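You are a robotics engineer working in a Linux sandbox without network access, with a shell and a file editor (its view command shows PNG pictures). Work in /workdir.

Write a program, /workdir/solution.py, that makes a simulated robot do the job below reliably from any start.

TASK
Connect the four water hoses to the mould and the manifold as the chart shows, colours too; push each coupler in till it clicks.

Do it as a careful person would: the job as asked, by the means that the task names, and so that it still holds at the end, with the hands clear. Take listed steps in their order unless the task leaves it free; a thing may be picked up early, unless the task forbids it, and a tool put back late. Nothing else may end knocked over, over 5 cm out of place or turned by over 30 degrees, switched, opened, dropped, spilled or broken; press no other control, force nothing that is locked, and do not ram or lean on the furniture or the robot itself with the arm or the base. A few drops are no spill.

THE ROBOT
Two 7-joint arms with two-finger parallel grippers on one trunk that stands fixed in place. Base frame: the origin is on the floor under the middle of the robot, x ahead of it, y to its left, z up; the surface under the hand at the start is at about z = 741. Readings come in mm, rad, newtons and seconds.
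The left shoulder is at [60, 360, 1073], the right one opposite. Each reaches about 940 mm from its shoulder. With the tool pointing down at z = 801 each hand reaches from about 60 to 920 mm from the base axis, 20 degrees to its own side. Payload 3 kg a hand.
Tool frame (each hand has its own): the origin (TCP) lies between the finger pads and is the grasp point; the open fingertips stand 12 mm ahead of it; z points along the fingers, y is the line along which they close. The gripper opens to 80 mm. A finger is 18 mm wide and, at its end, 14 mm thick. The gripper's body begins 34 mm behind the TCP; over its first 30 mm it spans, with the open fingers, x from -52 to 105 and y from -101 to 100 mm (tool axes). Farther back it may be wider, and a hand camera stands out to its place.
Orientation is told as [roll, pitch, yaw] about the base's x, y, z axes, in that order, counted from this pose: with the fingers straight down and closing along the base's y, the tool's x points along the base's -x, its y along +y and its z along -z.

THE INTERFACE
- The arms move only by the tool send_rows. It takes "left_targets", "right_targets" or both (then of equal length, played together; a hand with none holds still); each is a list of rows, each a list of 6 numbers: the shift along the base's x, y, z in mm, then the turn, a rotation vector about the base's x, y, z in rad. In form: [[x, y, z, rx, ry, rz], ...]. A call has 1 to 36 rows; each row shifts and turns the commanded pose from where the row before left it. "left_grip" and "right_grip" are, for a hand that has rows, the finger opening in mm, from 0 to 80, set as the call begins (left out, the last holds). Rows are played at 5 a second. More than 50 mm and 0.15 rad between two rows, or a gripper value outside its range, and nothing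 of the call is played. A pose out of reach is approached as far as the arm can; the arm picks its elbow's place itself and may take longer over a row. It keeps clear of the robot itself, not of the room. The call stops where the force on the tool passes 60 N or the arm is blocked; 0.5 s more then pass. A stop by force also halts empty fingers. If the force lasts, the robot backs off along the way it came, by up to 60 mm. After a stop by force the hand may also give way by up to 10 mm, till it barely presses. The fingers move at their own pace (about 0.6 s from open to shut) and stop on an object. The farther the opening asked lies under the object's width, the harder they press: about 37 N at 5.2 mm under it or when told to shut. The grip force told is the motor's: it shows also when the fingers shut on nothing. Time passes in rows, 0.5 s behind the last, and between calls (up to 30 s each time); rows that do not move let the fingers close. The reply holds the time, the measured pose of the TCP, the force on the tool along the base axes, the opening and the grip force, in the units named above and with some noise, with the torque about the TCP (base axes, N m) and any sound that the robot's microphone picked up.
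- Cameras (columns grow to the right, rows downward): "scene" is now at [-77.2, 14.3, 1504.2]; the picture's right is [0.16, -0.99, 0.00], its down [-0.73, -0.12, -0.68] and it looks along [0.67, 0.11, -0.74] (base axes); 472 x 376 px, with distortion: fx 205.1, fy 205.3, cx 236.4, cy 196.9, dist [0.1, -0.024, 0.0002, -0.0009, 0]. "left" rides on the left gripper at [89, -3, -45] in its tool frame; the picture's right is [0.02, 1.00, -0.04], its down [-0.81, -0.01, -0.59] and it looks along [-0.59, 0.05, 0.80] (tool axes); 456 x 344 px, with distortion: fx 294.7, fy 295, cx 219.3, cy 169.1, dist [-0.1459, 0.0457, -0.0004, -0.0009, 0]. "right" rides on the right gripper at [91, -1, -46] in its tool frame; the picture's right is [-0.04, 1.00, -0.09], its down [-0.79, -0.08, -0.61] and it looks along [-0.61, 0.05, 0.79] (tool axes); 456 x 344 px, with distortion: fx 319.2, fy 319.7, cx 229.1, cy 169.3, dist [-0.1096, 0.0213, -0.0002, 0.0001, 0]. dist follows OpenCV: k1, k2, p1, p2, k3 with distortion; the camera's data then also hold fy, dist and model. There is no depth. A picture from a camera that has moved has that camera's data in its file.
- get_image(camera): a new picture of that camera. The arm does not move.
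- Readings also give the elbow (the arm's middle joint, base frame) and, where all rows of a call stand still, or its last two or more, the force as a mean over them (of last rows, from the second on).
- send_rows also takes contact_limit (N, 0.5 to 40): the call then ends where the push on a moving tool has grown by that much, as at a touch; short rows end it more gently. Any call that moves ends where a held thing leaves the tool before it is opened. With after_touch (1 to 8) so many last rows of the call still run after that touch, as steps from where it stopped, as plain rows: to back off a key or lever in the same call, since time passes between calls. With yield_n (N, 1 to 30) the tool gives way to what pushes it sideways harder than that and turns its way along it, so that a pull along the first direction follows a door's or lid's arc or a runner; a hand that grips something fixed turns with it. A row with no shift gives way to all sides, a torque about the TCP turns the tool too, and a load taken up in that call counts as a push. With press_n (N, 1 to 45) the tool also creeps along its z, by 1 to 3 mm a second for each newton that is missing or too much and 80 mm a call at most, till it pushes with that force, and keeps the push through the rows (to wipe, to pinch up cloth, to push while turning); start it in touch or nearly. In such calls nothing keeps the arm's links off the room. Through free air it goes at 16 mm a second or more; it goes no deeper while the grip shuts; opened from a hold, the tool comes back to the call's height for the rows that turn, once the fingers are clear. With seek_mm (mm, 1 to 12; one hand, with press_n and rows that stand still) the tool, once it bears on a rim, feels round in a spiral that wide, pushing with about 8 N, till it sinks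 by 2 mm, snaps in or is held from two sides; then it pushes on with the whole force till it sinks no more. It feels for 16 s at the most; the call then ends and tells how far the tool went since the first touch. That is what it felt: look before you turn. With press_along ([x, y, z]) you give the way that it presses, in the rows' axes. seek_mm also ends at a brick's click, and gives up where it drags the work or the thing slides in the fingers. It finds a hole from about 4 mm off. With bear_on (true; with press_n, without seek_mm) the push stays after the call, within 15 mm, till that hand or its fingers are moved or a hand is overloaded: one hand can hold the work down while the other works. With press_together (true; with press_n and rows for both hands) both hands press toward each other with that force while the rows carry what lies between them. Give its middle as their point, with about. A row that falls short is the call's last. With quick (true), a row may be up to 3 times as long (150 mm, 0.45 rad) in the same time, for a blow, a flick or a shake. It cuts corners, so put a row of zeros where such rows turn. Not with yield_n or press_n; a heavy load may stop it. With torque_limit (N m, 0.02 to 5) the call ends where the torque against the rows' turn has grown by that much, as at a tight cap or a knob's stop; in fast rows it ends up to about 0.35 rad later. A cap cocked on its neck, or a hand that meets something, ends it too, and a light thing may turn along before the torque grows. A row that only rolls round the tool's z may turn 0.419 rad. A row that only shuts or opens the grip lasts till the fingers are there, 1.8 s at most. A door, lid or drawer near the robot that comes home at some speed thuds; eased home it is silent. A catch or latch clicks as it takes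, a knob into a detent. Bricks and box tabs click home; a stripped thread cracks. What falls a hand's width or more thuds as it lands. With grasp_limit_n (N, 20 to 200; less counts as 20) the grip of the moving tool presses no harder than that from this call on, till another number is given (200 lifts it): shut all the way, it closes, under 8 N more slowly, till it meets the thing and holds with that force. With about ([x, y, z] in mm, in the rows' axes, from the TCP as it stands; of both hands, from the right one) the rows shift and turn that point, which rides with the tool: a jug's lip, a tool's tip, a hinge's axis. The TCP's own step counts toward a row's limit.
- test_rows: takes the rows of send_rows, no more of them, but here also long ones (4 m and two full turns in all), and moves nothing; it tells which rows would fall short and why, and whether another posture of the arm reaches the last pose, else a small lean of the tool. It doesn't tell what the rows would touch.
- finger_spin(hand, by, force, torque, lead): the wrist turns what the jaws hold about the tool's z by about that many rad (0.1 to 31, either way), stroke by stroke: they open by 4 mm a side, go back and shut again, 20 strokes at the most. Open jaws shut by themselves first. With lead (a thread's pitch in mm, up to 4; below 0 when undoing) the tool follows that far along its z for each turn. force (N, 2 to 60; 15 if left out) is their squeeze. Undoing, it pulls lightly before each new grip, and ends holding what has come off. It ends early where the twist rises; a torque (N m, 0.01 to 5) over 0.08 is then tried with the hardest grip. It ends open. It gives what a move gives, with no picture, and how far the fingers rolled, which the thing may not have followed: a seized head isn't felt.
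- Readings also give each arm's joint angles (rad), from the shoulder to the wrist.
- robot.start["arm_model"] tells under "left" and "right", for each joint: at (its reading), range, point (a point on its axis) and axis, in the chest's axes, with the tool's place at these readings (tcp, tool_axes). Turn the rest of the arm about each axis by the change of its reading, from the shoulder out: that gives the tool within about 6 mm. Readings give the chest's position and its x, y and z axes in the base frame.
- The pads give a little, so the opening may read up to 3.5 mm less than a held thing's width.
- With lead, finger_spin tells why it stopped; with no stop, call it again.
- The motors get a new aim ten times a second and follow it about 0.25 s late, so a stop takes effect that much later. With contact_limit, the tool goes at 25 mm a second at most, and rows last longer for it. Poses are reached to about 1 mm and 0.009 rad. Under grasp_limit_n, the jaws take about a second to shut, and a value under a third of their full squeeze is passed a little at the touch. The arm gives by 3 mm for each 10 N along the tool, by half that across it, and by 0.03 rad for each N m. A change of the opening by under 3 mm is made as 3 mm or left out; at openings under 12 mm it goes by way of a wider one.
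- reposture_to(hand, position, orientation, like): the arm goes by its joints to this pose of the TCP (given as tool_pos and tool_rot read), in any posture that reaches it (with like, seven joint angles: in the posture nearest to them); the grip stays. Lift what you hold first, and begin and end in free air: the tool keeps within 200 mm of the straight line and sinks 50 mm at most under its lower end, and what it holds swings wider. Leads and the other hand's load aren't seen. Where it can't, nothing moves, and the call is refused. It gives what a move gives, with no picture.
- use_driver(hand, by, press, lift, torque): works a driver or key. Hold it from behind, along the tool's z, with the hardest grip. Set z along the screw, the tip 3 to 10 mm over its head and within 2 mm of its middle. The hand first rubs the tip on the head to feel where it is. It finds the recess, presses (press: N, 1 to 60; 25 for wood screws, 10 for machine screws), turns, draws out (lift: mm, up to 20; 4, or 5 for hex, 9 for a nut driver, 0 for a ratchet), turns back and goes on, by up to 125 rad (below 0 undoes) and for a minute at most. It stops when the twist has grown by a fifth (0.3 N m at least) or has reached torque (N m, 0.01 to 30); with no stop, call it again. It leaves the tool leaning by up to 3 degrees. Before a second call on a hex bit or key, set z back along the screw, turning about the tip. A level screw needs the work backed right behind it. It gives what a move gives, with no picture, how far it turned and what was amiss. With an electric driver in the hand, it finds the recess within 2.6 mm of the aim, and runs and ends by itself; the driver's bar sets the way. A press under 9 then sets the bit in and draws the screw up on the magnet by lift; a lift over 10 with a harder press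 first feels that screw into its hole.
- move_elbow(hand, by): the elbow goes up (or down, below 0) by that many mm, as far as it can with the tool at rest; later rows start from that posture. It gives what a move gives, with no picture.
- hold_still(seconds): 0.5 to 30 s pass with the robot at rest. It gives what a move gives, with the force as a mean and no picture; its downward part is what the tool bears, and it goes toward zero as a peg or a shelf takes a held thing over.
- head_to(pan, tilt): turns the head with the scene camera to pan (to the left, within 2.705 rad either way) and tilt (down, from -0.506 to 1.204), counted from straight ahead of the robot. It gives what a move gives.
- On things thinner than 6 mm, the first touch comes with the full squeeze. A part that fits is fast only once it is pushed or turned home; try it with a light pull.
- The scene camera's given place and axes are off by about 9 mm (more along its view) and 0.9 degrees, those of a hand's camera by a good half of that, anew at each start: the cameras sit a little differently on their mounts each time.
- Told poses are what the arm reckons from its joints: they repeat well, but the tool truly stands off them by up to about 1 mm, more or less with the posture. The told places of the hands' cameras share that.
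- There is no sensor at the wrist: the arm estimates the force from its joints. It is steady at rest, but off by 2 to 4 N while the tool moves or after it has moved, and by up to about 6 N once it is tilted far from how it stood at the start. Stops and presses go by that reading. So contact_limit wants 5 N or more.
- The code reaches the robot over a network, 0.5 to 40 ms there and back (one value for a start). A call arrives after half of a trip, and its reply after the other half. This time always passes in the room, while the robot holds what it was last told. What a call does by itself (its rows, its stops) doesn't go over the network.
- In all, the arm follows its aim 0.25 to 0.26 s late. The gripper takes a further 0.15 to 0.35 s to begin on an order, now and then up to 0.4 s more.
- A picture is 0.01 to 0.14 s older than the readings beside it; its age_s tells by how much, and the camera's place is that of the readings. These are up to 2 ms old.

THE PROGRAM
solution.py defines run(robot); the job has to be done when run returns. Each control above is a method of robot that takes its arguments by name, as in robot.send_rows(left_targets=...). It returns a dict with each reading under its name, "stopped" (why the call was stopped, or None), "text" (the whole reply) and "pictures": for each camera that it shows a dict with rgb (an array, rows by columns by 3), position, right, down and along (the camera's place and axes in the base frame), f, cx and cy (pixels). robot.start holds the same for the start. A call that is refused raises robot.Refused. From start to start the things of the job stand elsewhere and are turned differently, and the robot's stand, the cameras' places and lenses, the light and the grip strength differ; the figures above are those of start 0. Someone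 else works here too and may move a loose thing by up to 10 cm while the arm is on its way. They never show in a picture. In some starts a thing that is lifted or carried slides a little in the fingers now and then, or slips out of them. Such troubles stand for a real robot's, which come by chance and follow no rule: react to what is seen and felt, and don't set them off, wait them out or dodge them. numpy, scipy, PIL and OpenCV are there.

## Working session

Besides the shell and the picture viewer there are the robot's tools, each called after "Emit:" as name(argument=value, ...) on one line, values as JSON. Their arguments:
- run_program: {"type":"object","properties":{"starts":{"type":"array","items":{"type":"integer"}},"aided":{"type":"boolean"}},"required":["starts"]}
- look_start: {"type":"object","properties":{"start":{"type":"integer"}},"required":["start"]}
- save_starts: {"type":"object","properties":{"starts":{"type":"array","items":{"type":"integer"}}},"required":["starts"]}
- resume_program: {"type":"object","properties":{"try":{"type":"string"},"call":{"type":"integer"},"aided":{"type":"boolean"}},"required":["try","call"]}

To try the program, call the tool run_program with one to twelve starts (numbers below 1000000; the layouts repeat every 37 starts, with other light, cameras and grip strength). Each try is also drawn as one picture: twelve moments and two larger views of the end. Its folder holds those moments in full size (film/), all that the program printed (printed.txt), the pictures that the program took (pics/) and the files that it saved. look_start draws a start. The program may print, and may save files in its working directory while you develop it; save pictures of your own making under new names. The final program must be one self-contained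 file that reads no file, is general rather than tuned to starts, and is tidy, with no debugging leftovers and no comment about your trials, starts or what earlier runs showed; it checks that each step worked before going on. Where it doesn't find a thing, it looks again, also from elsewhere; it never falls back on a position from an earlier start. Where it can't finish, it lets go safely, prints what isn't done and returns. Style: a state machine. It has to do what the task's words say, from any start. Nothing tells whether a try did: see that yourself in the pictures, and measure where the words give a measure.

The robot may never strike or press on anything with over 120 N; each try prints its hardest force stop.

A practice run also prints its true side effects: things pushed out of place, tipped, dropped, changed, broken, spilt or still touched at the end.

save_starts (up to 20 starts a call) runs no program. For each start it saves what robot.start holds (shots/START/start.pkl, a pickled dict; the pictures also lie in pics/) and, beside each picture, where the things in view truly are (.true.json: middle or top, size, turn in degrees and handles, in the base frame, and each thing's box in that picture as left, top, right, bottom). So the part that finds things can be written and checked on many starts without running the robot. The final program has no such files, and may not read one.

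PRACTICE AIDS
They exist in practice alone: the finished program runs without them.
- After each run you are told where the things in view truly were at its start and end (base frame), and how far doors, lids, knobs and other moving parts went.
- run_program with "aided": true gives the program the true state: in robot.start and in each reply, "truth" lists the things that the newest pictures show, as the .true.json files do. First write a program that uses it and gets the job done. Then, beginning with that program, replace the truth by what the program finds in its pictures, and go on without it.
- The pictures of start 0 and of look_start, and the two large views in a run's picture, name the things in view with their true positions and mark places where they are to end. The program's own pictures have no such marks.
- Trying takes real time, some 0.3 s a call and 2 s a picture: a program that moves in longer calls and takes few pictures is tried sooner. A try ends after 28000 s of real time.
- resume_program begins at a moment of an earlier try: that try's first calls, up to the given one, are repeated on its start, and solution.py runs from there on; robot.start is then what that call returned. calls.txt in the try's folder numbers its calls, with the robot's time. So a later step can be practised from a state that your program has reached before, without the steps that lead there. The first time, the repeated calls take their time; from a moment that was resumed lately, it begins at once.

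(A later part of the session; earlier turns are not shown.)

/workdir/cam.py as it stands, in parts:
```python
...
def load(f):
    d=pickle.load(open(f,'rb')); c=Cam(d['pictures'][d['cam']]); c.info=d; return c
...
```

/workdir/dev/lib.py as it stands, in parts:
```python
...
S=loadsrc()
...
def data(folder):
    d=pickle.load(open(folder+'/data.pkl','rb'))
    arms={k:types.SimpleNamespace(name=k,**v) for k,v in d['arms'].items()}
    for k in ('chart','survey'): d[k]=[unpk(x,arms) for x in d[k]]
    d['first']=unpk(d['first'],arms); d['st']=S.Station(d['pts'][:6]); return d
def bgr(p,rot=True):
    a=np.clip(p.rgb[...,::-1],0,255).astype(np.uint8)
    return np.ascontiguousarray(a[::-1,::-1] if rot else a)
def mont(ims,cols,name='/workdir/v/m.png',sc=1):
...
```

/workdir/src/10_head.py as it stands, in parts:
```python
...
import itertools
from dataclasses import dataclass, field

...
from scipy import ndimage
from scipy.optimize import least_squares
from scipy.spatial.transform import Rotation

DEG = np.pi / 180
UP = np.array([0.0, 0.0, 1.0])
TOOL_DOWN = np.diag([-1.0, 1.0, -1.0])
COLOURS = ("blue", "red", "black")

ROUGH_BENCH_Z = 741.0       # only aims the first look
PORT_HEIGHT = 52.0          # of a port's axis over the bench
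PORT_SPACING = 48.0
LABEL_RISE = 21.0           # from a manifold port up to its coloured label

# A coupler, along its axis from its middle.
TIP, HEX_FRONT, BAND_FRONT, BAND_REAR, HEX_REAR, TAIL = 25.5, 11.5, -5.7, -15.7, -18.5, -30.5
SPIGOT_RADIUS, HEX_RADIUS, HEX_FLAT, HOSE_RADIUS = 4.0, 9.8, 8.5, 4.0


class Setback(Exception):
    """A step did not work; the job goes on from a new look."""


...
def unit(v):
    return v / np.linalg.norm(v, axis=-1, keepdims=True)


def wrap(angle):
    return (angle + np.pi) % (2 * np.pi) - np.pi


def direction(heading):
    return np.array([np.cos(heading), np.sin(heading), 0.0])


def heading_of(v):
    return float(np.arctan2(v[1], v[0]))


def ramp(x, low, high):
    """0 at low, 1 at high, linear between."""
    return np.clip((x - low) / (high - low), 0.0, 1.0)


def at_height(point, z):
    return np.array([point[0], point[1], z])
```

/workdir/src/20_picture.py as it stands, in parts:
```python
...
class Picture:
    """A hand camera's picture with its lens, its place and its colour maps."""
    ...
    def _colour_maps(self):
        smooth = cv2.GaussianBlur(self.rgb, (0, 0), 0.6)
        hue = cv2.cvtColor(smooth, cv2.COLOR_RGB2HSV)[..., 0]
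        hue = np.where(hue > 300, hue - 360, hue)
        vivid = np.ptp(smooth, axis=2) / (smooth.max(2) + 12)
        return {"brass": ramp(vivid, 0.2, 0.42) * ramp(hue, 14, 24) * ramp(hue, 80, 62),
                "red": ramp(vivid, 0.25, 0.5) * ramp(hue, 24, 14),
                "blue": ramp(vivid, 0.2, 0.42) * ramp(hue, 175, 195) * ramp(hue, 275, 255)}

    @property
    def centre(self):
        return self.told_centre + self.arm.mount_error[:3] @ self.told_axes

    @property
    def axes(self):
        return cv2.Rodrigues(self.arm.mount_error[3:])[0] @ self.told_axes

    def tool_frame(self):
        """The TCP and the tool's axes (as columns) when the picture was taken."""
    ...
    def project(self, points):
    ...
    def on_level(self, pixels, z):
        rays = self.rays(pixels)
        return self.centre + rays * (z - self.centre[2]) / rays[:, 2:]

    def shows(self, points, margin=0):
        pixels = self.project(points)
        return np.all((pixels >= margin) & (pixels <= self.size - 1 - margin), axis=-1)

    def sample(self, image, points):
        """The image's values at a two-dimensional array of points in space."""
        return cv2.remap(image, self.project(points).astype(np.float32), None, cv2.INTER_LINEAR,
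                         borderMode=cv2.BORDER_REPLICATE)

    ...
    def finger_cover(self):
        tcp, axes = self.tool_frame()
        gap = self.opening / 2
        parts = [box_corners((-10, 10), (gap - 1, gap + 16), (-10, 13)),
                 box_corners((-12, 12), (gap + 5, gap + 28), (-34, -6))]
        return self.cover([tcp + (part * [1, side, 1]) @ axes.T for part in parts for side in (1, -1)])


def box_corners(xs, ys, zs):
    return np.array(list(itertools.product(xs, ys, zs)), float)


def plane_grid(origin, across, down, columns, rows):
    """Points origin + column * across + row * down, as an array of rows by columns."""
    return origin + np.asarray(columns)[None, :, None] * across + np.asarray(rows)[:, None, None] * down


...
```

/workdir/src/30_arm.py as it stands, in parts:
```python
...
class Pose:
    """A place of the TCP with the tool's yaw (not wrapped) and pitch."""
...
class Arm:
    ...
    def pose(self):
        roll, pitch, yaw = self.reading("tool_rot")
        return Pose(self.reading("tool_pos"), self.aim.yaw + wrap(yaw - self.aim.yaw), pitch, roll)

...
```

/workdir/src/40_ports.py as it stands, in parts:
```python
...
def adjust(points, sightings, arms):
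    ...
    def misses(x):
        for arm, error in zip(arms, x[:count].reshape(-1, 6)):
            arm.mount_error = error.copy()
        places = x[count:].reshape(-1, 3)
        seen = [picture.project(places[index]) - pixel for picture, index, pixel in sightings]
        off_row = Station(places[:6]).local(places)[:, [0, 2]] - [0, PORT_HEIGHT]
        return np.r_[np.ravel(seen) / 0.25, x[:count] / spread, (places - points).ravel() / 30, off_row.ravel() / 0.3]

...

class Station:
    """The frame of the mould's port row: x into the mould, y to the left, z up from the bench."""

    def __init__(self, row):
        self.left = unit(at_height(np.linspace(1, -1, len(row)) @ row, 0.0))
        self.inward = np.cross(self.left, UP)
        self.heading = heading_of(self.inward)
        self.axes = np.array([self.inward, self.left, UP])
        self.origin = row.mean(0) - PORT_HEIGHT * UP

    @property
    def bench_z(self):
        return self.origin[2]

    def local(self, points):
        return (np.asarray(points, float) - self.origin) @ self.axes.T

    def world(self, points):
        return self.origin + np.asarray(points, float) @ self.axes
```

View /workdir/v/m.png

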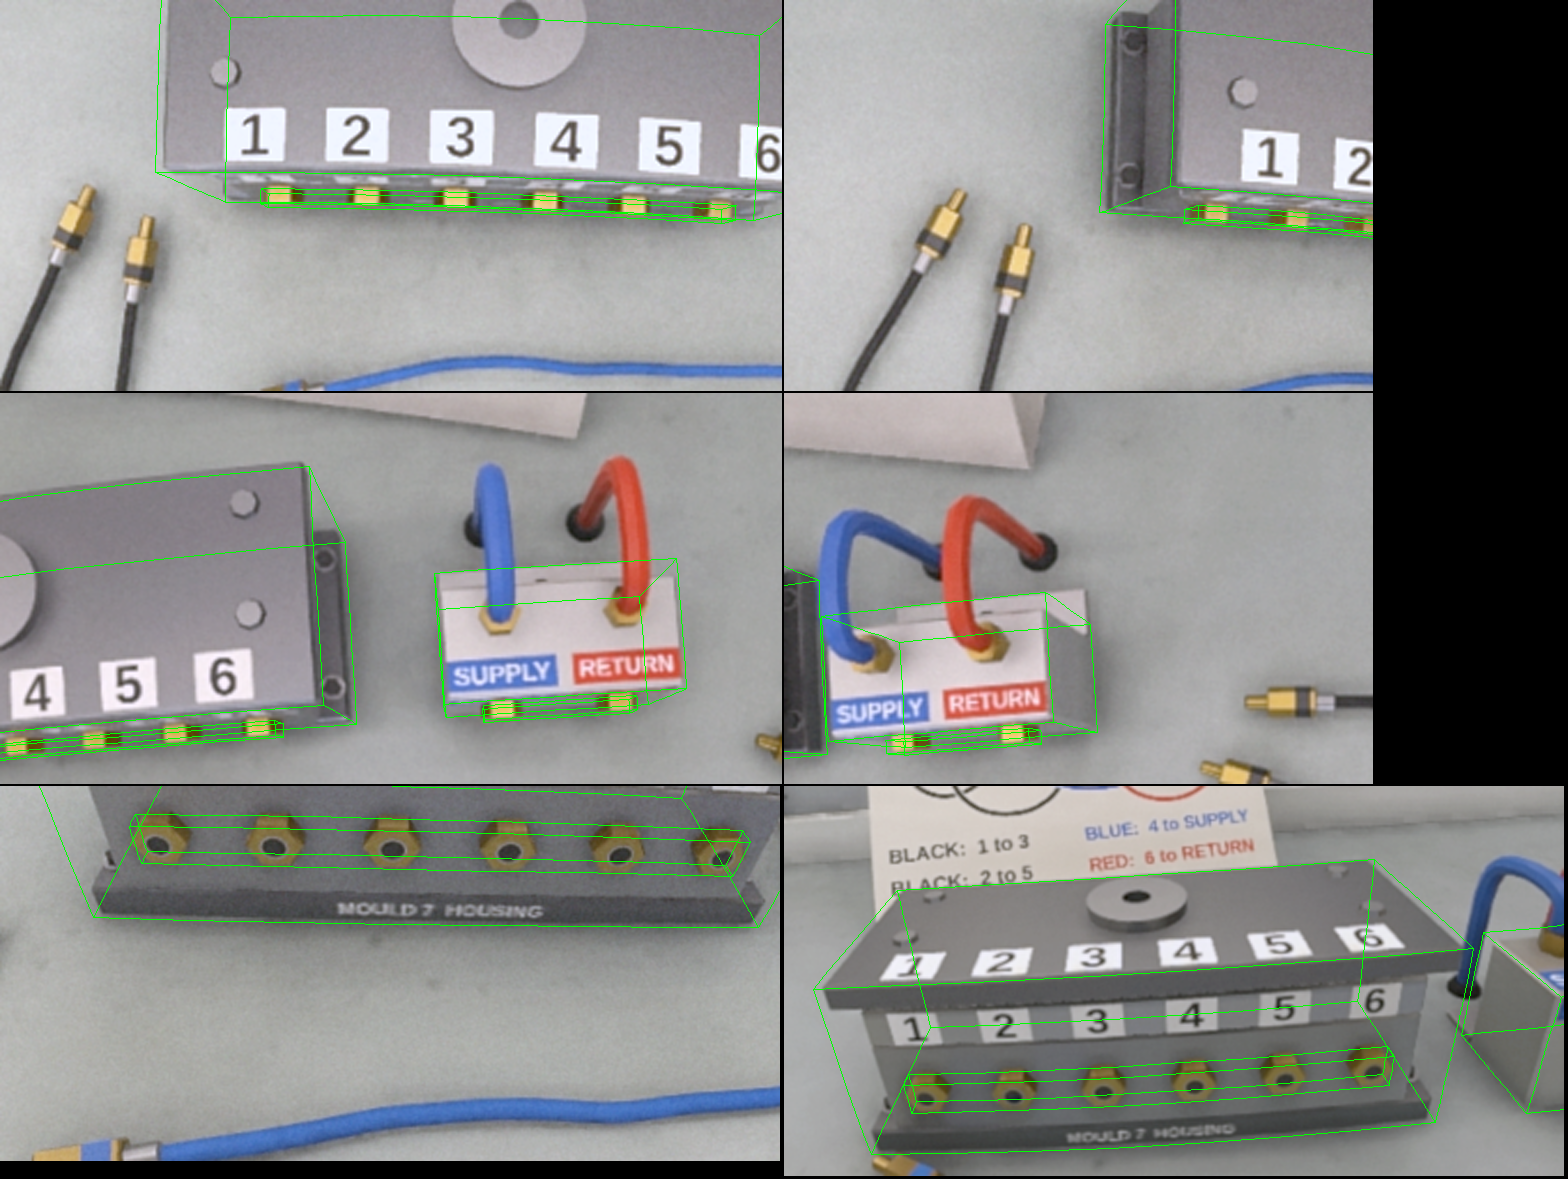

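```bash
cd /workdir && python - <<'E'
f='src/20_picture.py'; s=open(f).read()
old=s[s.index('        return {"brass"'):s.index("    @property\n    def centre")]
new='''        maps = {"brass": ramp(vivid, 0.2, 0.42) * ramp(hue, 14, 24) * ramp(hue, 80, 62),
                "red": ramp(vivid, 0.25, 0.5) * ramp(hue, 24, 14),
                "blue": ramp(vivid, 0.2, 0.42) * ramp(hue, 175, 195) * ramp(hue, 275, 255)}
        span = 2 * int(16 * self.focal[0] / max(self.told_centre[2] - ROUGH_BENCH_Z, 90)) + 1
        around = cv2.morphologyEx(cv2.GaussianBlur(self.grey, (0, 0), 1), cv2.MORPH_CLOSE, np.ones((span, span)))
        maps["black"] = ramp(smooth.max(2) / around, 0.62, 0.42) * ramp(sum(maps.values()), 1, 0)
        return maps

'''
s=s.replace(old,new); open(f,'w').write(s)

f='src/40_ports.py'; s=open(f).read()
old=s[s.index("class Station"):]
new='''class Station:
    """The ports, and their frame: x into the mould, y to the left, z up from the bench."""

    def __init__(self, ports):
        self.ports = ports
        self.left = unit(at_height(np.linspace(1, -1, 6) @ ports[:6], 0.0))
        self.inward = np.cross(self.left, UP)
        self.heading = heading_of(self.inward)
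        self.axes = np.array([self.inward, self.left, UP])
        self.origin = ports[:6].mean(0) - PORT_HEIGHT * UP
        self.port_ys = self.local(ports)[:, 1]

    @property
    def bench_z(self):
        return self.origin[2]

    def local(self, points):
        return (np.asarray(points, float) - self.origin) @ self.axes.T

    def world(self, points):
        return self.origin + np.asarray(points, float) @ self.axes

    def boxes(self, seated=()):
        """The mould, the manifold, its feed pipes and the ports, each as its local x, y and z ranges."""
        mould, manifold = self.port_ys[:6], self.port_ys[6:]
        boxes = [((8, 128), (mould.min() - 48, mould.max() + 48), (0, 120)),
                 ((8, 96), (manifold.min() - 32, manifold.max() + 32), (0, 84))]
        boxes += [((40, 136), (y - 10, y + 10), (0, 132)) for y in manifold]
        boxes += [((-48 if port in seated else 0, 20), (y - 10, y + 10), (42, 62))
                  for port, y in enumerate(self.port_ys)]
        return np.array(boxes, float)

    def cover(self, picture, seated):
        """1 where these parts hide the bench in the picture."""
        return picture.cover([self.world(box_corners(*box)) for box in self.boxes(seated) + [-2, 2]])

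    def room(self, points, seated):
        """How far the points keep from these parts, from what lies under them and from the chart behind."""
        boxes = np.r_[self.boxes(seated), [((CHART_DEPTH, 999), (-CHART_SPAN, CHART_SPAN), (0, 290))]]
        boxes[:, 2, 0] = -99
        local = self.local(points).reshape(-1, 1, 3)
        return np.maximum(boxes[..., 0] - local, local - boxes[..., 1]).max(2).min()


'''
s=s.replace(old,new).replace("Station(places[:6])","Station(places)"); open(f,'w').write(s)

f='src/10_head.py'; s=open(f).read()
s=s.replace("from scipy.optimize import least_squares\n","from scipy.optimize import least_squares\nfrom scipy.spatial import ConvexHull\n")
s=s.replace("dataclass, field","dataclass, replace")
s=s.replace('''its coloured label
''','''its coloured label
BENCH_DEPTH = 280.0         # of bench in front of the ports
CHART_DEPTH, CHART_SPAN = 135.0, 370.0      # the chart stands behind this depth, within this span
''')
s=s.replace("SPIGOT_RADIUS, HEX_RADIUS, HEX_FLAT, HOSE_RADIUS = 4.0, 9.8, 8.5, 4.0","SPIGOT_RADIUS, HEX_RADIUS, HEX_FLAT, FERRULE_RADIUS, HOSE_RADIUS = 4.0, 9.8, 8.5, 5.3, 4.0")
open(f,'w').write(s)
E
cat > src/50_coupler.py <<'E'
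# ---------------------------------------------------------------- couplers

@dataclass(eq=False)
class Coupler:
    """A coupler's middle, the heading and rise of its spigot, its roll and its size."""
    colour: str
    centre: np.ndarray
    heading: float
    rise: float = 0.0
    roll: float = 0.0
    scale: float = 1.0

    # rear, front, radius, number of sides, 1 for brass
    PARTS = ((TAIL, HEX_REAR, FERRULE_RADIUS, 12, 0), (HEX_REAR, BAND_REAR, HEX_RADIUS, 6, 1),
             (BAND_REAR, BAND_FRONT, HEX_RADIUS, 6, 0), (BAND_FRONT, HEX_FRONT, HEX_RADIUS, 6, 1),
             (HEX_FRONT, TIP, SPIGOT_RADIUS, 16, 1))

    @property
    def axes(self):
        return Rotation.from_euler("xyz", [self.roll, -self.rise, self.heading]).as_matrix()

    def point(self, along):
        return self.centre + self.scale * np.multiply.outer(along, self.axes[:, 0])

    def carried(self, start, end):
        """Where it comes to be when the hand takes it from one pose to another."""
        turn = end.axes @ start.axes.T
        roll, dip, heading = Rotation.from_matrix(turn @ self.axes).as_euler("xyz")
        return replace(self, centre=end.point + turn @ (self.centre - start.point), heading=heading, rise=-dip,
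                       roll=roll)

    def varied(self, change):
        """Changed by (forward, leftward, up, heading, rise, roll, scale)."""
        shift = change[0] * direction(self.heading) + change[1] * direction(self.heading + np.pi / 2) + change[2] * UP
        return Coupler(self.colour, self.centre + shift, *(change[3:] + [self.heading, self.rise, self.roll, self.scale]))

    def brass(self, picture, pixels, blur):
        """How much of its brass is to be seen at the picture's pixels."""
        axes = self.axes * self.scale
        viewer = (picture.centre - self.centre) @ axes[:, 0]
        image = np.zeros(len(pixels))
        for rear, front, radius, sides, brass in sorted(self.PARTS, key=lambda p: -max(p[0] - viewer, viewer - p[1])):
            angles = np.tile(np.arange(sides) * 2 * np.pi / sides, 2)
            corners = np.c_[np.repeat([rear, front], sides), radius * np.cos(angles), radius * np.sin(angles)]
            edges = ConvexHull(picture.project(self.centre + corners @ axes.T), qhull_options="QJ").equations
            inside = ramp((edges[:, :2] @ pixels.T + edges[:, 2:]).max(0), 1.6 * blur, -1.6 * blur)
            image += inside * (brass - image)
        return image


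def fit_coupler(guess, pictures, spread):
    """Fit a coupler to pictures, with spread as the doubt in each of the guess's figures.

    Returns it with the share of its brass that the worst picture shows.
    """
    spread, change = np.asarray(spread, float), np.zeros(7)
    outline = guess.centre + box_corners((TAIL, TIP + 14), (-20, 20), (-14, 14)) @ guess.axes.T
    for blur, stride in ((4.0, 4), (1.3, 2)):
        views = []
        for picture in pictures:
            hoses = sum(picture.maps[colour] for colour in ("red", "blue") if colour != guess.colour)
            usable = picture.cover([outline]) * (1 - picture.finger_cover()) * (1 - hoses) > 0.5
            rows, columns = np.argwhere(usable[::stride, ::stride]).T * stride
            seen = cv2.GaussianBlur(picture.maps["brass"], (0, 0), blur)[rows, columns]
            views.append((picture, np.c_[columns, rows].astype(float), seen))

        def misses(x):
            coupler = guess.varied(x * spread)
            return np.concatenate([x] + [2 * (coupler.brass(p, pixels, blur) - seen) for p, pixels, seen in views])

        change = least_squares(misses, change, max_nfev=12, ftol=1e-3).x
    coupler = guess.varied(change * spread)
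    drawn = [(coupler.brass(p, pixels, blur), seen) for p, pixels, seen in views]
    return coupler, min(np.minimum(brass, seen).sum() / (brass.sum() + 1) for brass, seen in drawn)


def find_couplers(picture, z, hidden):
    """(score, coupler) for the couplers that lie level at height z, outside the hidden pixels."""
    brass = picture.maps["brass"] * (1 - hidden)
    stride = max(1, round(1.6 * picture.focal[0] / (picture.centre[2] - z)))
    pixels = np.argwhere(brass[::stride, ::stride] > 0.6)[:, ::-1] * stride
    if len(pixels) == 0:
        return []
    centres = picture.on_level(pixels[::len(pixels) // 4000 + 1], z)
    headings = np.arange(48) * np.pi / 24

    def share(image, alongs, acrosses):
        offsets = box_corners(alongs, acrosses, [0])
        turned = np.concatenate([Rotation.from_euler("z", heading).apply(offsets) for heading in headings])
        return picture.sample(image, centres[:, None] + turned).reshape(len(centres), len(headings), -1).mean(2)

    shape = (0.3 * share(brass, (-3, 3, 9), (-6, 0, 6)) + 0.3 * share(brass, (15, 19, 23), (-2, 2))
             - 0.25 * share(brass, (18, 24), (-8.5, 8.5)) - 0.15 * share(brass, (-2, 7), (-13, 13))
             - 0.2 * share(brass, (-11, 30), (-2, 2)))
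    scores = np.array([shape + 0.3 * share(picture.maps[colour], (-13, -9), (-5, 0, 5))
                       + 0.1 * share(picture.maps[colour], (-35, -40, -45), [0]) for colour in COLOURS])
    found = []
    for place in np.argsort(-scores.max((0, 2))):
        colour, heading = np.unravel_index(scores[:, place].argmax(), (len(COLOURS), len(headings)))
        score = scores[colour, place, heading]
        if score > 0.55 and all(np.linalg.norm(centres[place] - other.centre) > 15 for _, other in found):
            found.append((score, Coupler(COLOURS[colour], centres[place], headings[heading])))
    return found


E
cat > src/55_survey.py <<'E'
# ---------------------------------------------------------------- the bench

class BenchMap:
    """What lies on the bench, from pictures taken from above: colour maps and loose couplers."""

    CELL = 1.5
    CORNER = np.array([-390.0, -780.0])
    EXTENT = np.array([640.0, 1380.0])

    def __init__(self, pictures, station, seated):
        self.station = station
        xs, ys = (np.arange(low, low + size, self.CELL) for low, size in zip(self.CORNER, self.EXTENT))
        grid = plane_grid(station.world([0, 0, HOSE_RADIUS]), station.left, station.inward, ys, xs)
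        self.maps = {name: np.zeros(grid.shape[:2], np.float32) for name in pictures[0].maps}
        nearest, found = np.full(grid.shape[:2], np.inf), []
        for picture in pictures:
            hidden = np.maximum(station.cover(picture, seated), cv2.dilate(picture.finger_cover(), np.ones((15, 15))))
            layers = picture.sample(np.dstack([picture.maps[name] for name in self.maps]), grid)
            distance = np.linalg.norm(grid - picture.centre, axis=2)
            better = (distance < nearest) & picture.shows(grid) & (picture.sample(hidden, grid) < 0.1)
            nearest[better] = distance[better]
            for index, name in enumerate(self.maps):
                self.maps[name][better] = layers[better, index]
            found += [(score - np.linalg.norm((coupler.centre - picture.centre)[:2]) / 1500, coupler)
                      for score, coupler in find_couplers(picture, station.bench_z + HEX_FLAT, hidden)]
        self.maps["anything"] = np.minimum(sum(self.maps.values()), 1)

        self.couplers = []
        for _, coupler in sorted(found, key=lambda entry: -entry[0]):
            known = [other.colour for other in self.couplers] + list(seated.values())
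            on_map = np.all(np.abs(station.local(coupler.centre)[:2] - self.CORNER - self.EXTENT / 2) < self.EXTENT / 2)
            if on_map and known.count(coupler.colour) < 2 * HOSES.count(coupler.colour) and not any(
                    self._same(coupler, other) for other in self.couplers):
                self.couplers.append(coupler)

    @staticmethod
    def _same(one, other):
        alike = one.colour == other.colour and abs(wrap(one.heading - other.heading)) < 20 * DEG
        return np.linalg.norm(one.centre - other.centre) < (17 if alike else 14)

    def value(self, name, points):
        cells = (self.station.local(points)[..., :2] - self.CORNER) / self.CELL
        return ndimage.map_coordinates(self.maps[name], np.moveaxis(cells, -1, 0), order=1)

    def trace(self, colour, start, heading):
        """Follow a hose from start along heading to its end; points every LINK mm."""
        turns = np.arange(-24, 25, 4) * DEG
        paths = at_height(start, self.station.bench_z + HOSE_RADIUS)[None, None]
        headings, scores = np.array([heading]), np.zeros(1)
        best, best_score = paths[0], 0.0
        for _ in range(int(LONGEST_HOSE / LINK)):
            ahead = (headings[:, None] + turns).ravel()
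            parent = np.repeat(np.arange(len(paths)), len(turns))
            way = np.c_[np.cos(ahead), np.sin(ahead), np.zeros(len(ahead))]
            points = paths[parent, -1] + LINK * way
            across = np.array([-3.0, -1.5, 0.0, 1.5, 3.0])[:, None, None] * np.cross(UP, way)
            fresh = np.linalg.norm(paths[parent, :-3] - points[:, None], axis=2).min(1, initial=99) > 6
            gain = self.value(colour, points + across).mean(0) * fresh - 0.45 - 2.5 * np.tile(turns, len(paths)) ** 2
            total = scores[parent] + gain
            order = np.argsort(-total)
            cells = np.c_[points[order, :2] // 3, ahead[order] // (10 * DEG)]
            kept = order[np.sort(np.unique(cells, axis=0, return_index=True)[1])[:80]]
            paths = np.concatenate([paths[parent[kept]], points[kept, None]], axis=1)
            headings, scores = ahead[kept], total[kept]
            if scores[0] > best_score:
                best, best_score = paths[0], scores[0]
            elif scores[0] < best_score - 3:
                break
        return best


E
python - <<'E'
f='/workdir/src/10_head.py'; s=open(f).read()
s=s.replace('''COLOURS = ("blue", "red", "black")
''','''COLOURS = ("blue", "red", "black")
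HOSES = ("black", "black", "blue", "red")
''')
s=s.replace('''

class Setback''','''LINK, LONGEST_HOSE = 8.0, 450.0     # a hose is followed link by link


class Setback''',1)
open(f,'w').write(s)
E
cat > /tmp/b.py <<'E'
import sys,time; sys.path.insert(0,'/workdir/dev')
from lib import *
ims=[]
for f in ['009_start0','009_start14']+[f'010_start{s}' for s in (1,3,4,5,7,8,9,10,11,12)]:
    d=data('/workdir/runs/'+f); st=S.Station(d['pts'])
    t=time.time(); B=S.BenchMap(d['survey'],st,{}); t1=time.time()
    m=B.maps; im=m['brass'][...,None]*[0,200,255]+m['red'][...,None]*[0,0,255]+m['blue'][...,None]*[255,0,0]+m['black'][...,None]*[150,150,150]
    im=np.ascontiguousarray(im.clip(0,255).astype(np.uint8))
    px=lambda P:((st.local(P)[...,:2]-B.CORNER)/B.CELL)[...,::-1].round().astype(np.int32)
    Ls=[]
    for c in B.couplers:
        path=B.trace(c.colour,c.point(S.TAIL),c.heading+np.pi); Ls.append((c.colour[:3],len(path)*8-8))
        cv2.polylines(im,[px(path)],False,(0,255,0),1); cv2.polylines(im,[px(c.point(np.array([0,45])))],False,(255,255,255),2)
    print(f,len(B.couplers),sorted(Ls),round(t1-t,1),round(time.time()-t1,1))
    ims.append(im[::-1,::-1][60:])
mont(ims,3,sc=0.57)
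E
python /tmp/b.py
```

```text
009_start0 8 [('bla', 336), ('bla', 336), ('bla', 336), ('bla', 344), ('blu', 392), ('blu', 392), ('red', 384), ('red', 384)] 0.9 0.7
009_start14 8 [('bla', 336), ('bla', 336), ('bla', 336), ('bla', 344), ('blu', 384), ('blu', 384), ('red', 408), ('red', 408)] 0.7 0.7
010_start1 8 [('bla', 344), ('bla', 344), ('bla', 344), ('bla', 344), ('blu', 384), ('blu', 384), ('red', 408), ('red', 416)] 0.9 0.7
010_start3 8 [('bla', 336), ('bla', 336), ('bla', 344), ('bla', 344), ('blu', 384), ('blu', 384), ('red', 376), ('red', 408)] 0.7 0.7
010_start4 8 [('bla', 208), ('bla', 336), ('bla', 336), ('bla', 344), ('blu', 384), ('blu', 384), ('red', 384), ('red', 384)] 1.0 0.7
010_start5 8 [('bla', 336), ('bla', 336), ('bla', 336), ('bla', 344), ('blu', 384), ('blu', 392), ('red', 408), ('red', 416)] 0.7 0.7
010_start7 8 [('bla', 336), ('bla', 336), ('bla', 336), ('bla', 344), ('blu', 384), ('blu', 384), ('red', 384), ('red', 408)] 0.7 0.7
010_start8 8 [('bla', 336), ('bla', 336), ('bla', 336), ('bla', 344), ('blu', 384), ('blu', 384), ('red', 384), ('red', 408)] 0.7 0.7
010_start9 8 [('bla', 336), ('bla', 336), ('bla', 336), ('bla', 344), ('blu', 392), ('blu', 392), ('red', 416), ('red', 416)] 0.8 0.7
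010_start10 8 [('bla', 336), ('bla', 344), ('bla', 344), ('bla', 344), ('blu', 384), ('blu', 392), ('red', 408), ('red', 416)] 0.8 0.7
010_start11 8 [('bla', 336), ('bla', 336), ('bla', 344), ('bla', 344), ('blu', 384), ('blu', 384), ('red', 408), ('red', 408)] 0.9 0.7
010_start12 8 [('bla', 344), ('bla', 344), ('bla', 344), ('bla', 344), ('blu', 384), ('blu', 416), ('red', 384), ('red', 392)] 0.7 0.7
```

View /workdir/v/m.png

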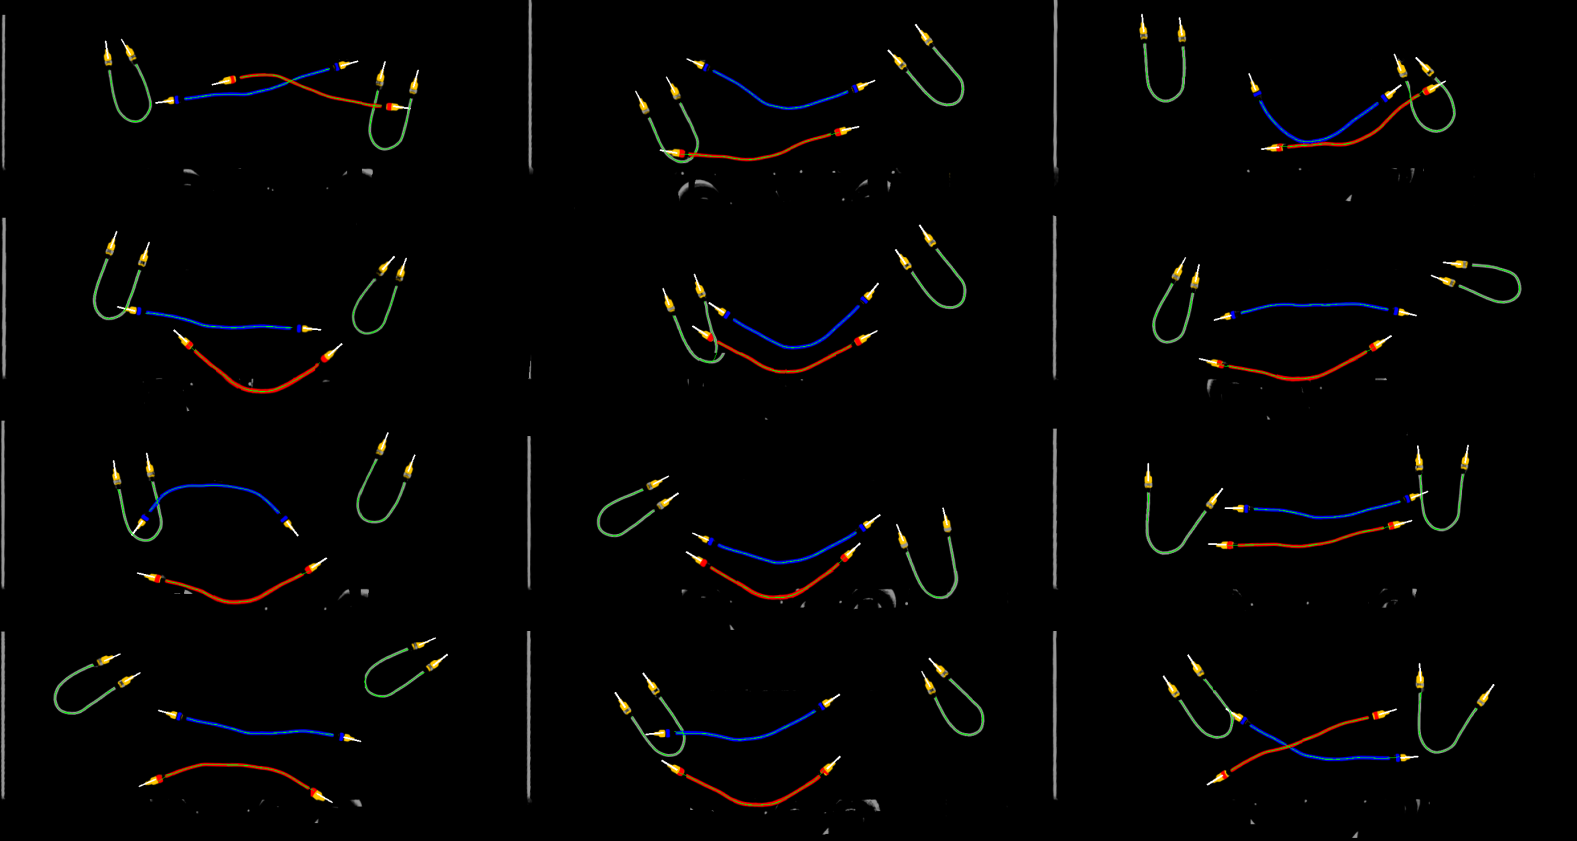

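```bash
cd /workdir && cat >> dev/lib.py <<'E'
def overlay(p,c,half=70,sc=2):
    H,W=p.grey.shape; u=p.project(c.point(3.)).round().astype(int)
    gx,gy=np.meshgrid(np.arange(-half,half,1/sc)+u[0],np.arange(-half,half,1/sc)+u[1])
    im=cv2.remap((255*(bgr(p,False)/255.)**.7).astype(np.uint8),gx.astype(np.float32),gy.astype(np.float32),cv2.INTER_CUBIC)
    m=c.brass(p,np.c_[gx.ravel(),gy.ravel()],.3).reshape(gx.shape)>.5
    cv2.drawContours(im,cv2.findContours(m.astype(np.uint8),cv2.RETR_LIST,cv2.CHAIN_APPROX_NONE)[0],-1,(0,255,0),1)
    m=cv2.remap(p.finger_cover(),gx.astype(np.float32),gy.astype(np.float32),cv2.INTER_LINEAR)>.5
    cv2.drawContours(im,cv2.findContours(m.astype(np.uint8),cv2.RETR_LIST,cv2.CHAIN_APPROX_NONE)[0],-1,(255,255,0),1)
    return im
E
cat > /tmp/b.py <<'E'
import sys,time; sys.path.insert(0,'/workdir/dev')
from lib import *
np.set_printoptions(precision=1,suppress=True,linewidth=200)
def ld(n):
    d=pickle.load(open(f'/workdir/runs/008_start0/p{n:03d}_left.pkl','rb')); return d
d=ld(1); print({k:(v if k not in('pictures','truth') else '') for k,v in d.items()})
for n in range(1,23):
    d=ld(n); print(n,{k:np.round(v,2).tolist() for k,v in d.items() if k in('pos','rot','w','tag','left_tool_pos','left_tool_rot','left_width')},np.array(d['pictures']['left']['position']),[(t['centre'],t['yaw'],t['tilt']) for t in d.get('truth',[]) if t['name']=='blue hose coupler'][:1])
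E
python /tmp/b.py | cut -c1-420
```

```text
{'stopped': None, 'text': 'taken', 'clock': 2.9, 'left_tool_pos': [595.6, 284.7, 877.1], 'left_tool_rot': [-0.003, 0.436, -1.454], 'left_force': [0.7, 0.1, 0.1], 'left_wrist_torque': [0.0, 0.06, -0.09], 'left_width': 36.5, 'left_grasp_force': 0.0, 'left_joint angles': [0.113, 0.36, 0.133, 2.114, -0.578, 0.925, -0.799], 'left_elbow': [245.0, 328.0, 1340.2], 'right_tool_pos': [632.1, -206.1, 1130.6], 'right_tool_rot': 
1 {'left_tool_pos': [595.6, 284.7, 877.1], 'left_tool_rot': [-0.0, 0.44, -1.45], 'left_width': 36.5} [585.9 345.3 954.5] [([595.0, 289.0, 749.0], 7.0, 90)]
2 {'left_tool_pos': [595.6, 285.2, 816.0], 'left_tool_rot': [0.0, 0.44, -1.45], 'left_width': 36.5} [585.1 345.8 893.8] [([595.0, 289.0, 749.0], 7.0, 90)]
3 {'left_tool_pos': [595.1, 284.7, 782.2], 'left_tool_rot': [0.0, 0.44, -1.45], 'left_width': 36.5} [584.9 345.1 859.6] [([595.0, 289.0, 749.0], 7.0, 90)]
4 {'left_tool_pos': [595.7, 285.2, 755.9], 'left_tool_rot': [0.0, 0.44, -1.45], 'left_width': 36.5} [585.5 346.  833.5] [([595.0, 289.0, 749.0], 7.0, 90)]
5 {'left_tool_pos': [595.8, 285.3, 756.5], 'left_tool_rot': [0.0, 0.43, -1.45], 'left_width': 18.9} [585.4 346.6 833.7] [([595.0, 289.0, 750.0], 7.0, 90)]
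6 {'left_tool_pos': [568.3, 122.9, 817.8], 'left_tool_rot': [0.0, 0.44, 3.14], 'left_width': 18.9} [630.  125.6 895.6] [([572.0, 123.0, 812.0], -90.0, 91)]
7 {'left_tool_pos': [664.9, 122.7, 799.4], 'left_tool_rot': [-0.0, 0.44, 3.14], 'left_width': 18.9} [726.6 125.  876.7] [([669.0, 123.0, 793.0], -90.0, 91)]
8 {'left_tool_pos': [683.5, 123.3, 798.9], 'left_tool_rot': [0.0, 0.43, 3.14], 'left_width': 18.9} [745.8 125.6 875.9] [([687.0, 123.0, 793.0], -90.0, 90)]
9 {'left_tool_pos': [650.2, 123.3, 800.4], 'left_tool_rot': [0.0, 0.44, -3.14], 'left_width': 18.9} [711.  126.  877.9] [([654.0, 123.0, 794.0], -90.0, 90)]
10 {'left_tool_pos': [615.0, 122.5, 849.9], 'left_tool_rot': [0.0, 0.44, -3.14], 'left_width': 29.8} [676.1 125.5 927.6] [([678.0, 133.0, 751.0], -73.0, 80)]
11 {'left_tool_pos': [500.3, 123.6, 1048.6], 'left_tool_rot': [0.01, 0.44, -3.14], 'left_width': 29.8} [ 561.5  126.8 1126.8] [([678.0, 133.0, 751.0], -73.0, 80)]
12 {'left_tool_pos': [700.8, 459.9, 878.3], 'left_tool_rot': [-0.01, 0.44, -3.0], 'left_width': 35.8} [761.3 470.6 955.7] [([678.0, 133.0, 751.0], -73.0, 80)]
13 {'left_tool_pos': [700.0, 461.7, 816.3], 'left_tool_rot': [0.0, 0.44, -3.0], 'left_width': 35.8} [760.8 472.7 893.7] [([678.0, 133.0, 751.0], -73.0, 80)]
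14 {'left_tool_pos': [700.3, 462.0, 780.4], 'left_tool_rot': [0.0, 0.43, -3.0], 'left_width': 35.8} [761.  473.6 857.7] [([678.0, 133.0, 751.0], -73.0, 80)]
15 {'left_tool_pos': [699.5, 461.6, 756.9], 'left_tool_rot': [0.0, 0.44, -3.01], 'left_width': 35.8} [759.9 472.6 834.8] [([678.0, 133.0, 751.0], -73.0, 80)]
16 {'left_tool_pos': [700.1, 461.5, 757.0], 'left_tool_rot': [0.0, 0.44, -3.0], 'left_width': 18.9} [760.7 473.2 834.6] [([678.0, 133.0, 751.0], -73.0, 80)]
17 {'left_tool_pos': [567.8, 267.3, 817.8], 'left_tool_rot': [-0.0, 0.44, -3.14], 'left_width': 18.9} [628.6 270.1 895.5] [([678.0, 133.0, 751.0], -73.0, 80)]
18 {'left_tool_pos': [666.0, 267.1, 799.4], 'left_tool_rot': [0.0, 0.44, -3.14], 'left_width': 18.9} [727.6 269.7 876.7] [([678.0, 133.0, 751.0], -73.0, 80)]
19 {'left_tool_pos': [683.0, 267.3, 800.3], 'left_tool_rot': [-0.0, 0.42, 3.14], 'left_width': 18.9} [745.9 269.1 876.9] [([678.0, 133.0, 751.0], -73.0, 80)]
20 {'left_tool_pos': [650.2, 266.5, 799.4], 'left_tool_rot': [0.0, 0.44, 3.14], 'left_width': 18.9} [711.7 268.7 877.1] [([678.0, 133.0, 751.0], -73.0, 80)]
21 {'left_tool_pos': [615.5, 265.9, 850.4], 'left_tool_rot': [0.0, 0.44, 3.14], 'left_width': 29.8} [677.3 268.  928.1] [([678.0, 133.0, 751.0], -73.0, 80)]
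22 {'left_tool_pos': [500.0, 267.2, 1049.2], 'left_tool_rot': [0.0, 0.44, 3.14], 'left_width': 29.8} [ 561.7  269.8 1126.8] [([678.0, 133.0, 751.0], -73.0, 80)]
```

```bash
cd /workdir && cat > /tmp/b.py <<'E'
import sys,time; sys.path.insert(0,'/workdir/dev')
from lib import *
np.set_printoptions(precision=1,suppress=True,linewidth=200)
arm=types.SimpleNamespace(name='left',mount_error=np.r_[-2.5,2.8,4.1,np.radians([.39,-.05,-.34])])
def ld(n):
    d=pickle.load(open(f'/workdir/runs/008_start0/p{n:03d}_left.pkl','rb')); arm.width=d['left_width']
    p=S.Picture(d['pictures']['left'],arm); r=d['left_tool_rot']; p.pose=S.Pose(np.array(d['left_tool_pos']),r[2],r[1],r[0]); p.truth=d['truth']; return p
p=ld(1); arm.camera_axes=p.told_axes@p.pose.axes; arm.camera_place=(p.told_centre-p.pose.point)@p.pose.axes
def sh(t,c,q=0): print(t,c.centre,'h %.1f rise %.1f roll %.0f sc %.3f q %.2f'%(c.heading/S.DEG,c.rise/S.DEG,c.roll/S.DEG,c.scale,q))
ims=[]
for a in (1,12):
    P=[ld(a+k) for k in range(8)]
    t=time.time(); f=S.find_couplers(P[0],749.2,P[0].finger_cover()); print([(round(float(s),2),c.colour) for s,c in f],round(time.time()-t,2))
    c=min((c for _,c in f),key=lambda c:np.linalg.norm(c.centre-P[3].pose.point)); sh('det',c)
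    print([(t['centre'],t['yaw']+90) for t in P[0].truth if 'coupler' in t['name'] and np.linalg.norm(t['centre']-c.centre)<20])
    t=time.time(); c2,q=S.fit_coupler(c,[P[0],P[2]],[4,4,4,.15,.1,.2,.03]); sh('two %.1fs'%(time.time()-t),c2,q); ims+=[overlay(P[0],c2),overlay(P[2],c2)]
    c3,q=S.fit_coupler(c2,[P[3]],[3,1,3,.05,.1,.1,.001]); sh('open',c3,q)
    c4,q=S.fit_coupler(c2,[P[4]],[3,1,3,.05,.1,.1,.001]); sh('shut',c4,q); ims.append(overlay(P[4],c4))
    for k in (5,6):
        g=c4.carried(P[4].pose,P[k].pose); sh('pred',g)
        c5,q=S.fit_coupler(g,[P[k]],[3,1,3,.05,.1,.1,.001]); sh('held',c5,q); ims.append(overlay(P[k],c5))
mont(ims,5)
E
python /tmp/b.py
```

```text
[(1.0, 'blue'), (0.9, 'black')] 0.13
det [595.9 286.8 749.2] h 97.5 rise 0.0 roll 0 sc 1.000 q 0.00
[([595.0, 289.0, 749.0], 97.0)]
two 0.3s [594.8 289.  750.2] h 97.4 rise -0.1 roll -1 sc 0.968 q 0.87
open [594.7 289.8 749.9] h 97.0 rise -0.5 roll -1 sc 0.968 q 0.95
shut [595.2 289.2 750.7] h 97.2 rise -2.3 roll -1 sc 0.968 q 0.96
pred [572.3 123.  812.1] h -0.2 rise -1.8 roll -1 sc 0.968 q 0.00
held [572.3 123.1 811.7] h -0.1 rise -4.8 roll -1 sc 0.968 q 0.97
pred [668.9 122.9 793.7] h -0.1 rise -2.0 roll -1 sc 0.968 q 0.00
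held [650.9 125.8 780.8] h -10.4 rise -66.0 roll 9 sc 0.968 q 0.00
[(1.0, 'black'), (1.0, 'black')] 0.06
det [701.2 461.2 749.2] h 7.5 rise 0.0 roll 0 sc 1.000 q 0.00
[([704.0, 462.0, 749.0], 8.0)]
two 0.2s [704.2 461.9 749.7] h 8.0 rise 4.6 roll 0 sc 0.984 q 0.93
open [704.7 461.9 750.5] h 8.0 rise 1.8 roll 1 sc 0.984 q 0.96
shut [704.6 462.3 750.7] h 8.7 rise -0.9 roll -0 sc 0.984 q 0.97
pred [572.5 267.5 811.6] h 0.5 rise -0.4 roll 0 sc 0.984 q 0.00
held [572.2 267.4 810.9] h 1.0 rise -0.6 roll -1 sc 0.984 q 0.97
pred [670.6 267.3 793.1] h 0.5 rise -0.9 roll 0 sc 0.984 q 0.00
held [646.2 272.6 768.4] h -9.3 rise -46.0 roll 20 sc 0.983 q 0.00
```

View /workdir/v/m.png

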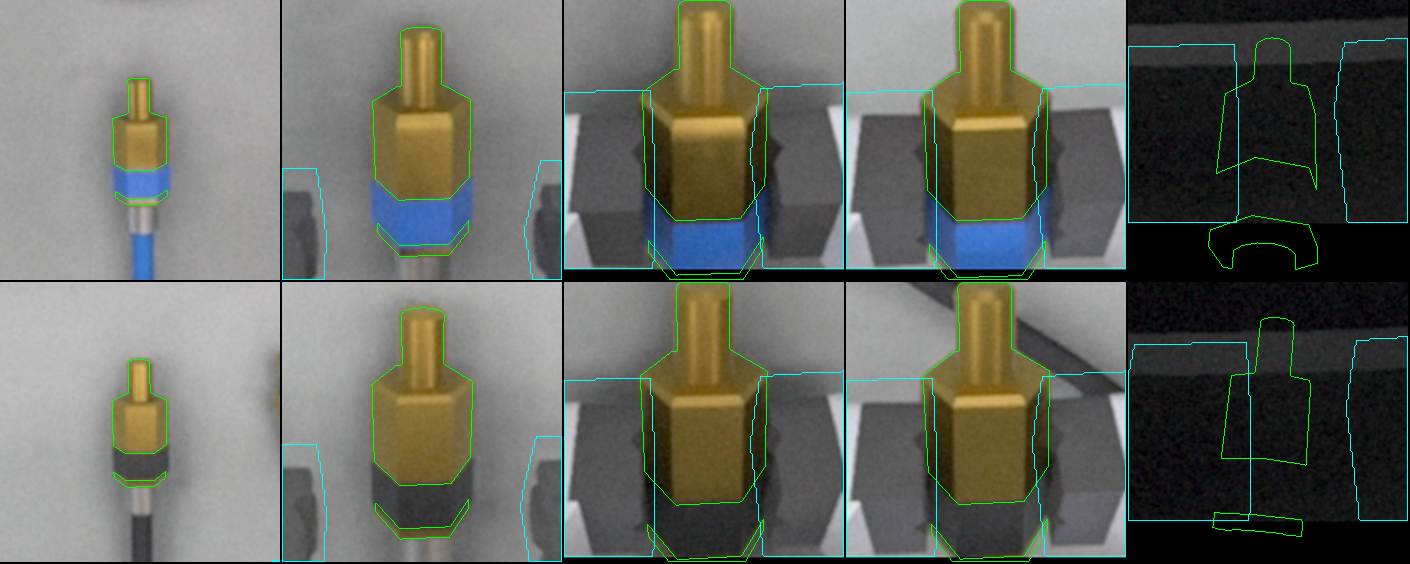

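```bash
cd /workdir && python - <<'E'
f='src/50_coupler.py'; s=open(f).read()
old=s[s.index("    # rear, front, radius"):s.index("    @property\n    def axes")]
new='''    # Ferrule, collar, band, nut and spigot: number of sides, 1 for brass, profile as (along, radius).
    PARTS = ((12, 0, ((TAIL, 5.3), (HEX_REAR, 5.3))),
             (6, 1, ((HEX_REAR, 8.6), (BAND_REAR, 9.6))),
             (6, 0, ((BAND_REAR, 9.8), (BAND_FRONT, 9.8))),
             (6, 1, ((BAND_FRONT, 9.6), (HEX_FRONT - 1, 9.6), (HEX_FRONT, 8.6))),
             (16, 1, ((HEX_FRONT, 4.2), (TIP - 1, 4.2), (TIP, 3.2))))

'''
s=s.replace(old,new)
old=s[s.index("        for rear, front, radius"):s.index("            edges = ")]
new='''        far_first = sorted(self.PARTS, key=lambda part: -max(part[2][0][0] - viewer, viewer - part[2][-1][0]))
        for sides, brass, profile in far_first:
            angles = np.arange(sides * len(profile)) * 2 * np.pi / sides
            along, radius = np.repeat(profile, sides, axis=0).T
            corners = np.c_[along, radius * np.cos(angles), radius * np.sin(angles)]
'''
s=s.replace(old,new); open(f,'w').write(s)
E
cat > /tmp/c.py <<'E'
exec(open('/tmp/b.py').read().split('ims=[]')[0])
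from scipy.optimize import least_squares
sets=[]
for a,col,c0,h in ((1,'blue',[594.8,289.3,749.2],97.2),(12,'black',[704.2,461.9,749.2],8)):
    c=S.Coupler(col,np.array(c0),h*S.DEG); V=[]
    for k in range(4):
        p=ld(a+k); o=c.centre+S.box_corners((-30,40),(-17,17),(-10,10))@c.axes.T
        r,cc=np.argwhere((p.cover([o])*(1-p.finger_cover())>.5)[::2,::2]).T*2
        V.append((p,np.c_[cc,r].astype(float),cv2.GaussianBlur(p.maps['brass'],(0,0),1.3)[r,cc]))
    sets.append((c,V))
def parts(q):
    br,bf,rb,rh,ch,rs,ct,tip,rc=q
    return ((12,0,((-30.5,5.3),(-18.5,5.3))),(6,1,((-18.5,rc),(br,rh))),(6,0,((br,rb),(bf,rb))),(6,1,((bf,rh),(11.5-ch,rh),(11.5,rh-ch))),(16,1,((11.5,rs),(tip-ct,rs),(tip,rs-ct))))
q0=np.array([-15.7,-5.7,9.8,9.6,1,4.2,1,25.5,8.6])
def f(x):
    S.Coupler.PARTS=parts(x[:9]); o=[(x[:9]-q0)*.5]
    for (c,V),d in zip(sets,x[9:].reshape(2,-1)):
        for k,(p,px,seen) in enumerate(V):
            e=d[3+3*k:6+3*k]; o.append(e*3)
            o.append(c.varied(np.r_[d[:2]+e[:2],e[2],d[2]*.05,0,0,0]).brass(p,px,1.3)-seen)
    return np.concatenate(o)
x0=np.r_[q0,np.zeros(30)]; r=least_squares(f,x0,max_nfev=25); np.set_printoptions(precision=2); print((f(x0)**2).sum()/2,r.cost,r.x[:9],r.x[9:].reshape(2,-1),sep='\n')
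E
python /tmp/c.py
```

```text
55.59860895307109
29.717732664913786
[-15.53  -5.31  10.39   9.76   0.87   4.31   1.    25.29   7.97]
[[-0.41 -0.04  0.01 -0.09 -0.14  0.    0.06  0.06 -0.06 -0.26  0.08  0.08  0.29 -0.   -0.33]
 [-0.25 -0.17 -0.05 -0.09 -0.08  0.   -0.03 -0.17 -0.02 -0.06  0.18  0.08  0.18  0.07  0.18]]
```

```bash
cd /workdir && python - <<'E'
f='src/50_coupler.py'; s=open(f).read()
old=s[s.index("    PARTS = "):s.index("    @property\n    def axes")]
new='''    PARTS = ((12, 0, ((TAIL, 5.3), (HEX_REAR, 5.3))),
             (6, 1, ((HEX_REAR, 8.0), (BAND_REAR, 9.8))),
             (6, 0, ((BAND_REAR, 10.4), (BAND_FRONT, 10.4))),
             (6, 1, ((BAND_FRONT, 9.8), (HEX_FRONT - 0.9, 9.8), (HEX_FRONT, 8.9))),
             (16, 1, ((HEX_FRONT, 4.3), (TIP - 1, 4.3), (TIP, 3.3))))

'''
s=s.replace(old,new); open(f,'w').write(s)
f='src/10_head.py'; s=open(f).read()
s=s.replace("25.5, 11.5, -5.7, -15.7,","25.4, 11.5, -5.4, -15.5,").replace("SPIGOT_RADIUS, HEX_RADIUS, HEX_FLAT, FERRULE_RADIUS, HOSE_RADIUS = 4.0, 9.8, 8.5, 5.3, 4.0","HEX_FLAT, HOSE_RADIUS = 8.5, 4.0    # how high a coupler's and a hose's axis lie")
open(f,'w').write(s)
E
sed -i 's/for k in (5,6)/for k in (5,)/' /tmp/b.py; python /tmp/b.py; python - <<'E'
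import pickle,numpy as np
d=pickle.load(open('/workdir/shots/0/start.pkl','rb')); print(d['arm_model']['left'])
E
```

```text
[(1.0, 'blue'), (0.9, 'black')] 0.14
det [595.9 286.8 749.2] h 97.5 rise 0.0 roll 0 sc 1.000 q 0.00
[([595.0, 289.0, 749.0], 97.0)]
two 0.3s [594.9 288.6 749.7] h 97.2 rise -3.0 roll 1 sc 0.990 q 0.89
open [594.8 289.5 749. ] h 97.2 rise 1.3 roll -1 sc 0.990 q 0.99
shut [595.2 289.  749.9] h 97.5 rise 1.6 roll -1 sc 0.990 q 0.99
pred [572.1 123.  811.2] h 0.1 rise 2.1 roll -1 sc 0.990 q 0.00
held [572.  122.9 810.7] h 0.3 rise -0.6 roll -1 sc 0.990 q 0.99
[(1.0, 'black'), (1.0, 'black')] 0.07
det [701.2 461.2 749.2] h 7.5 rise 0.0 roll 0 sc 1.000 q 0.00
[([704.0, 462.0, 749.0], 8.0)]
two 0.2s [703.9 461.9 749.2] h 7.8 rise 0.9 roll 1 sc 1.000 q 0.94
open [704.6 461.9 750. ] h 8.0 rise 2.1 roll 1 sc 1.000 q 0.99
shut [704.7 462.5 750.4] h 8.3 rise 0.8 roll 1 sc 1.000 q 0.99
pred [572.5 267.6 811.3] h 0.1 rise 1.3 roll 2 sc 1.000 q 0.00
held [572.4 267.5 810.6] h 0.6 rise 1.9 roll 0 sc 1.000 q 0.99
{'at': [0.03718, -0.21537, 0.09844, 2.31815, 0.02461, 1.03777, 0.12113], 'range': [[-2.86234, 2.86234], [-1.72788, 1.72788], [-2.86234, 2.86234], [0.10472, 3.03687], [-2.86234, 2.86234], [-0.57596, 3.12414], [-3.64774, 2.07694]], 'point': [[60.0, 360.0, 0.0], [60.0, 360.0, 0.0], [-7.5, 362.5, 308.7], [72.4, 351.4, 326.2], [442.1, 304.4, 202.2], [442.1, 304.4, 202.2], [529.4, 293.8, 95.2]], 'axis': [[0.0, 0.0, -1.0], [0.0372, 0.9993, 0.0], [0.2135, -0.008, -0.9769], [0.133, 0.9909, 0.021], [-0.855, 0.104, 0.5081], [0.1207, 0.9927, -0.0002], [-0.0001, 0.0002, 1.0]], 'slides': [False, False, False, False, False, False, False], 'tcp': [529.4, 293.8, -4.8], 'tool_axes': [[-1.0, -0.0001, -0.0001], [-0.0001, 1.0, -0.0002], [0.0001, -0.0002, -1.0]]}
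```

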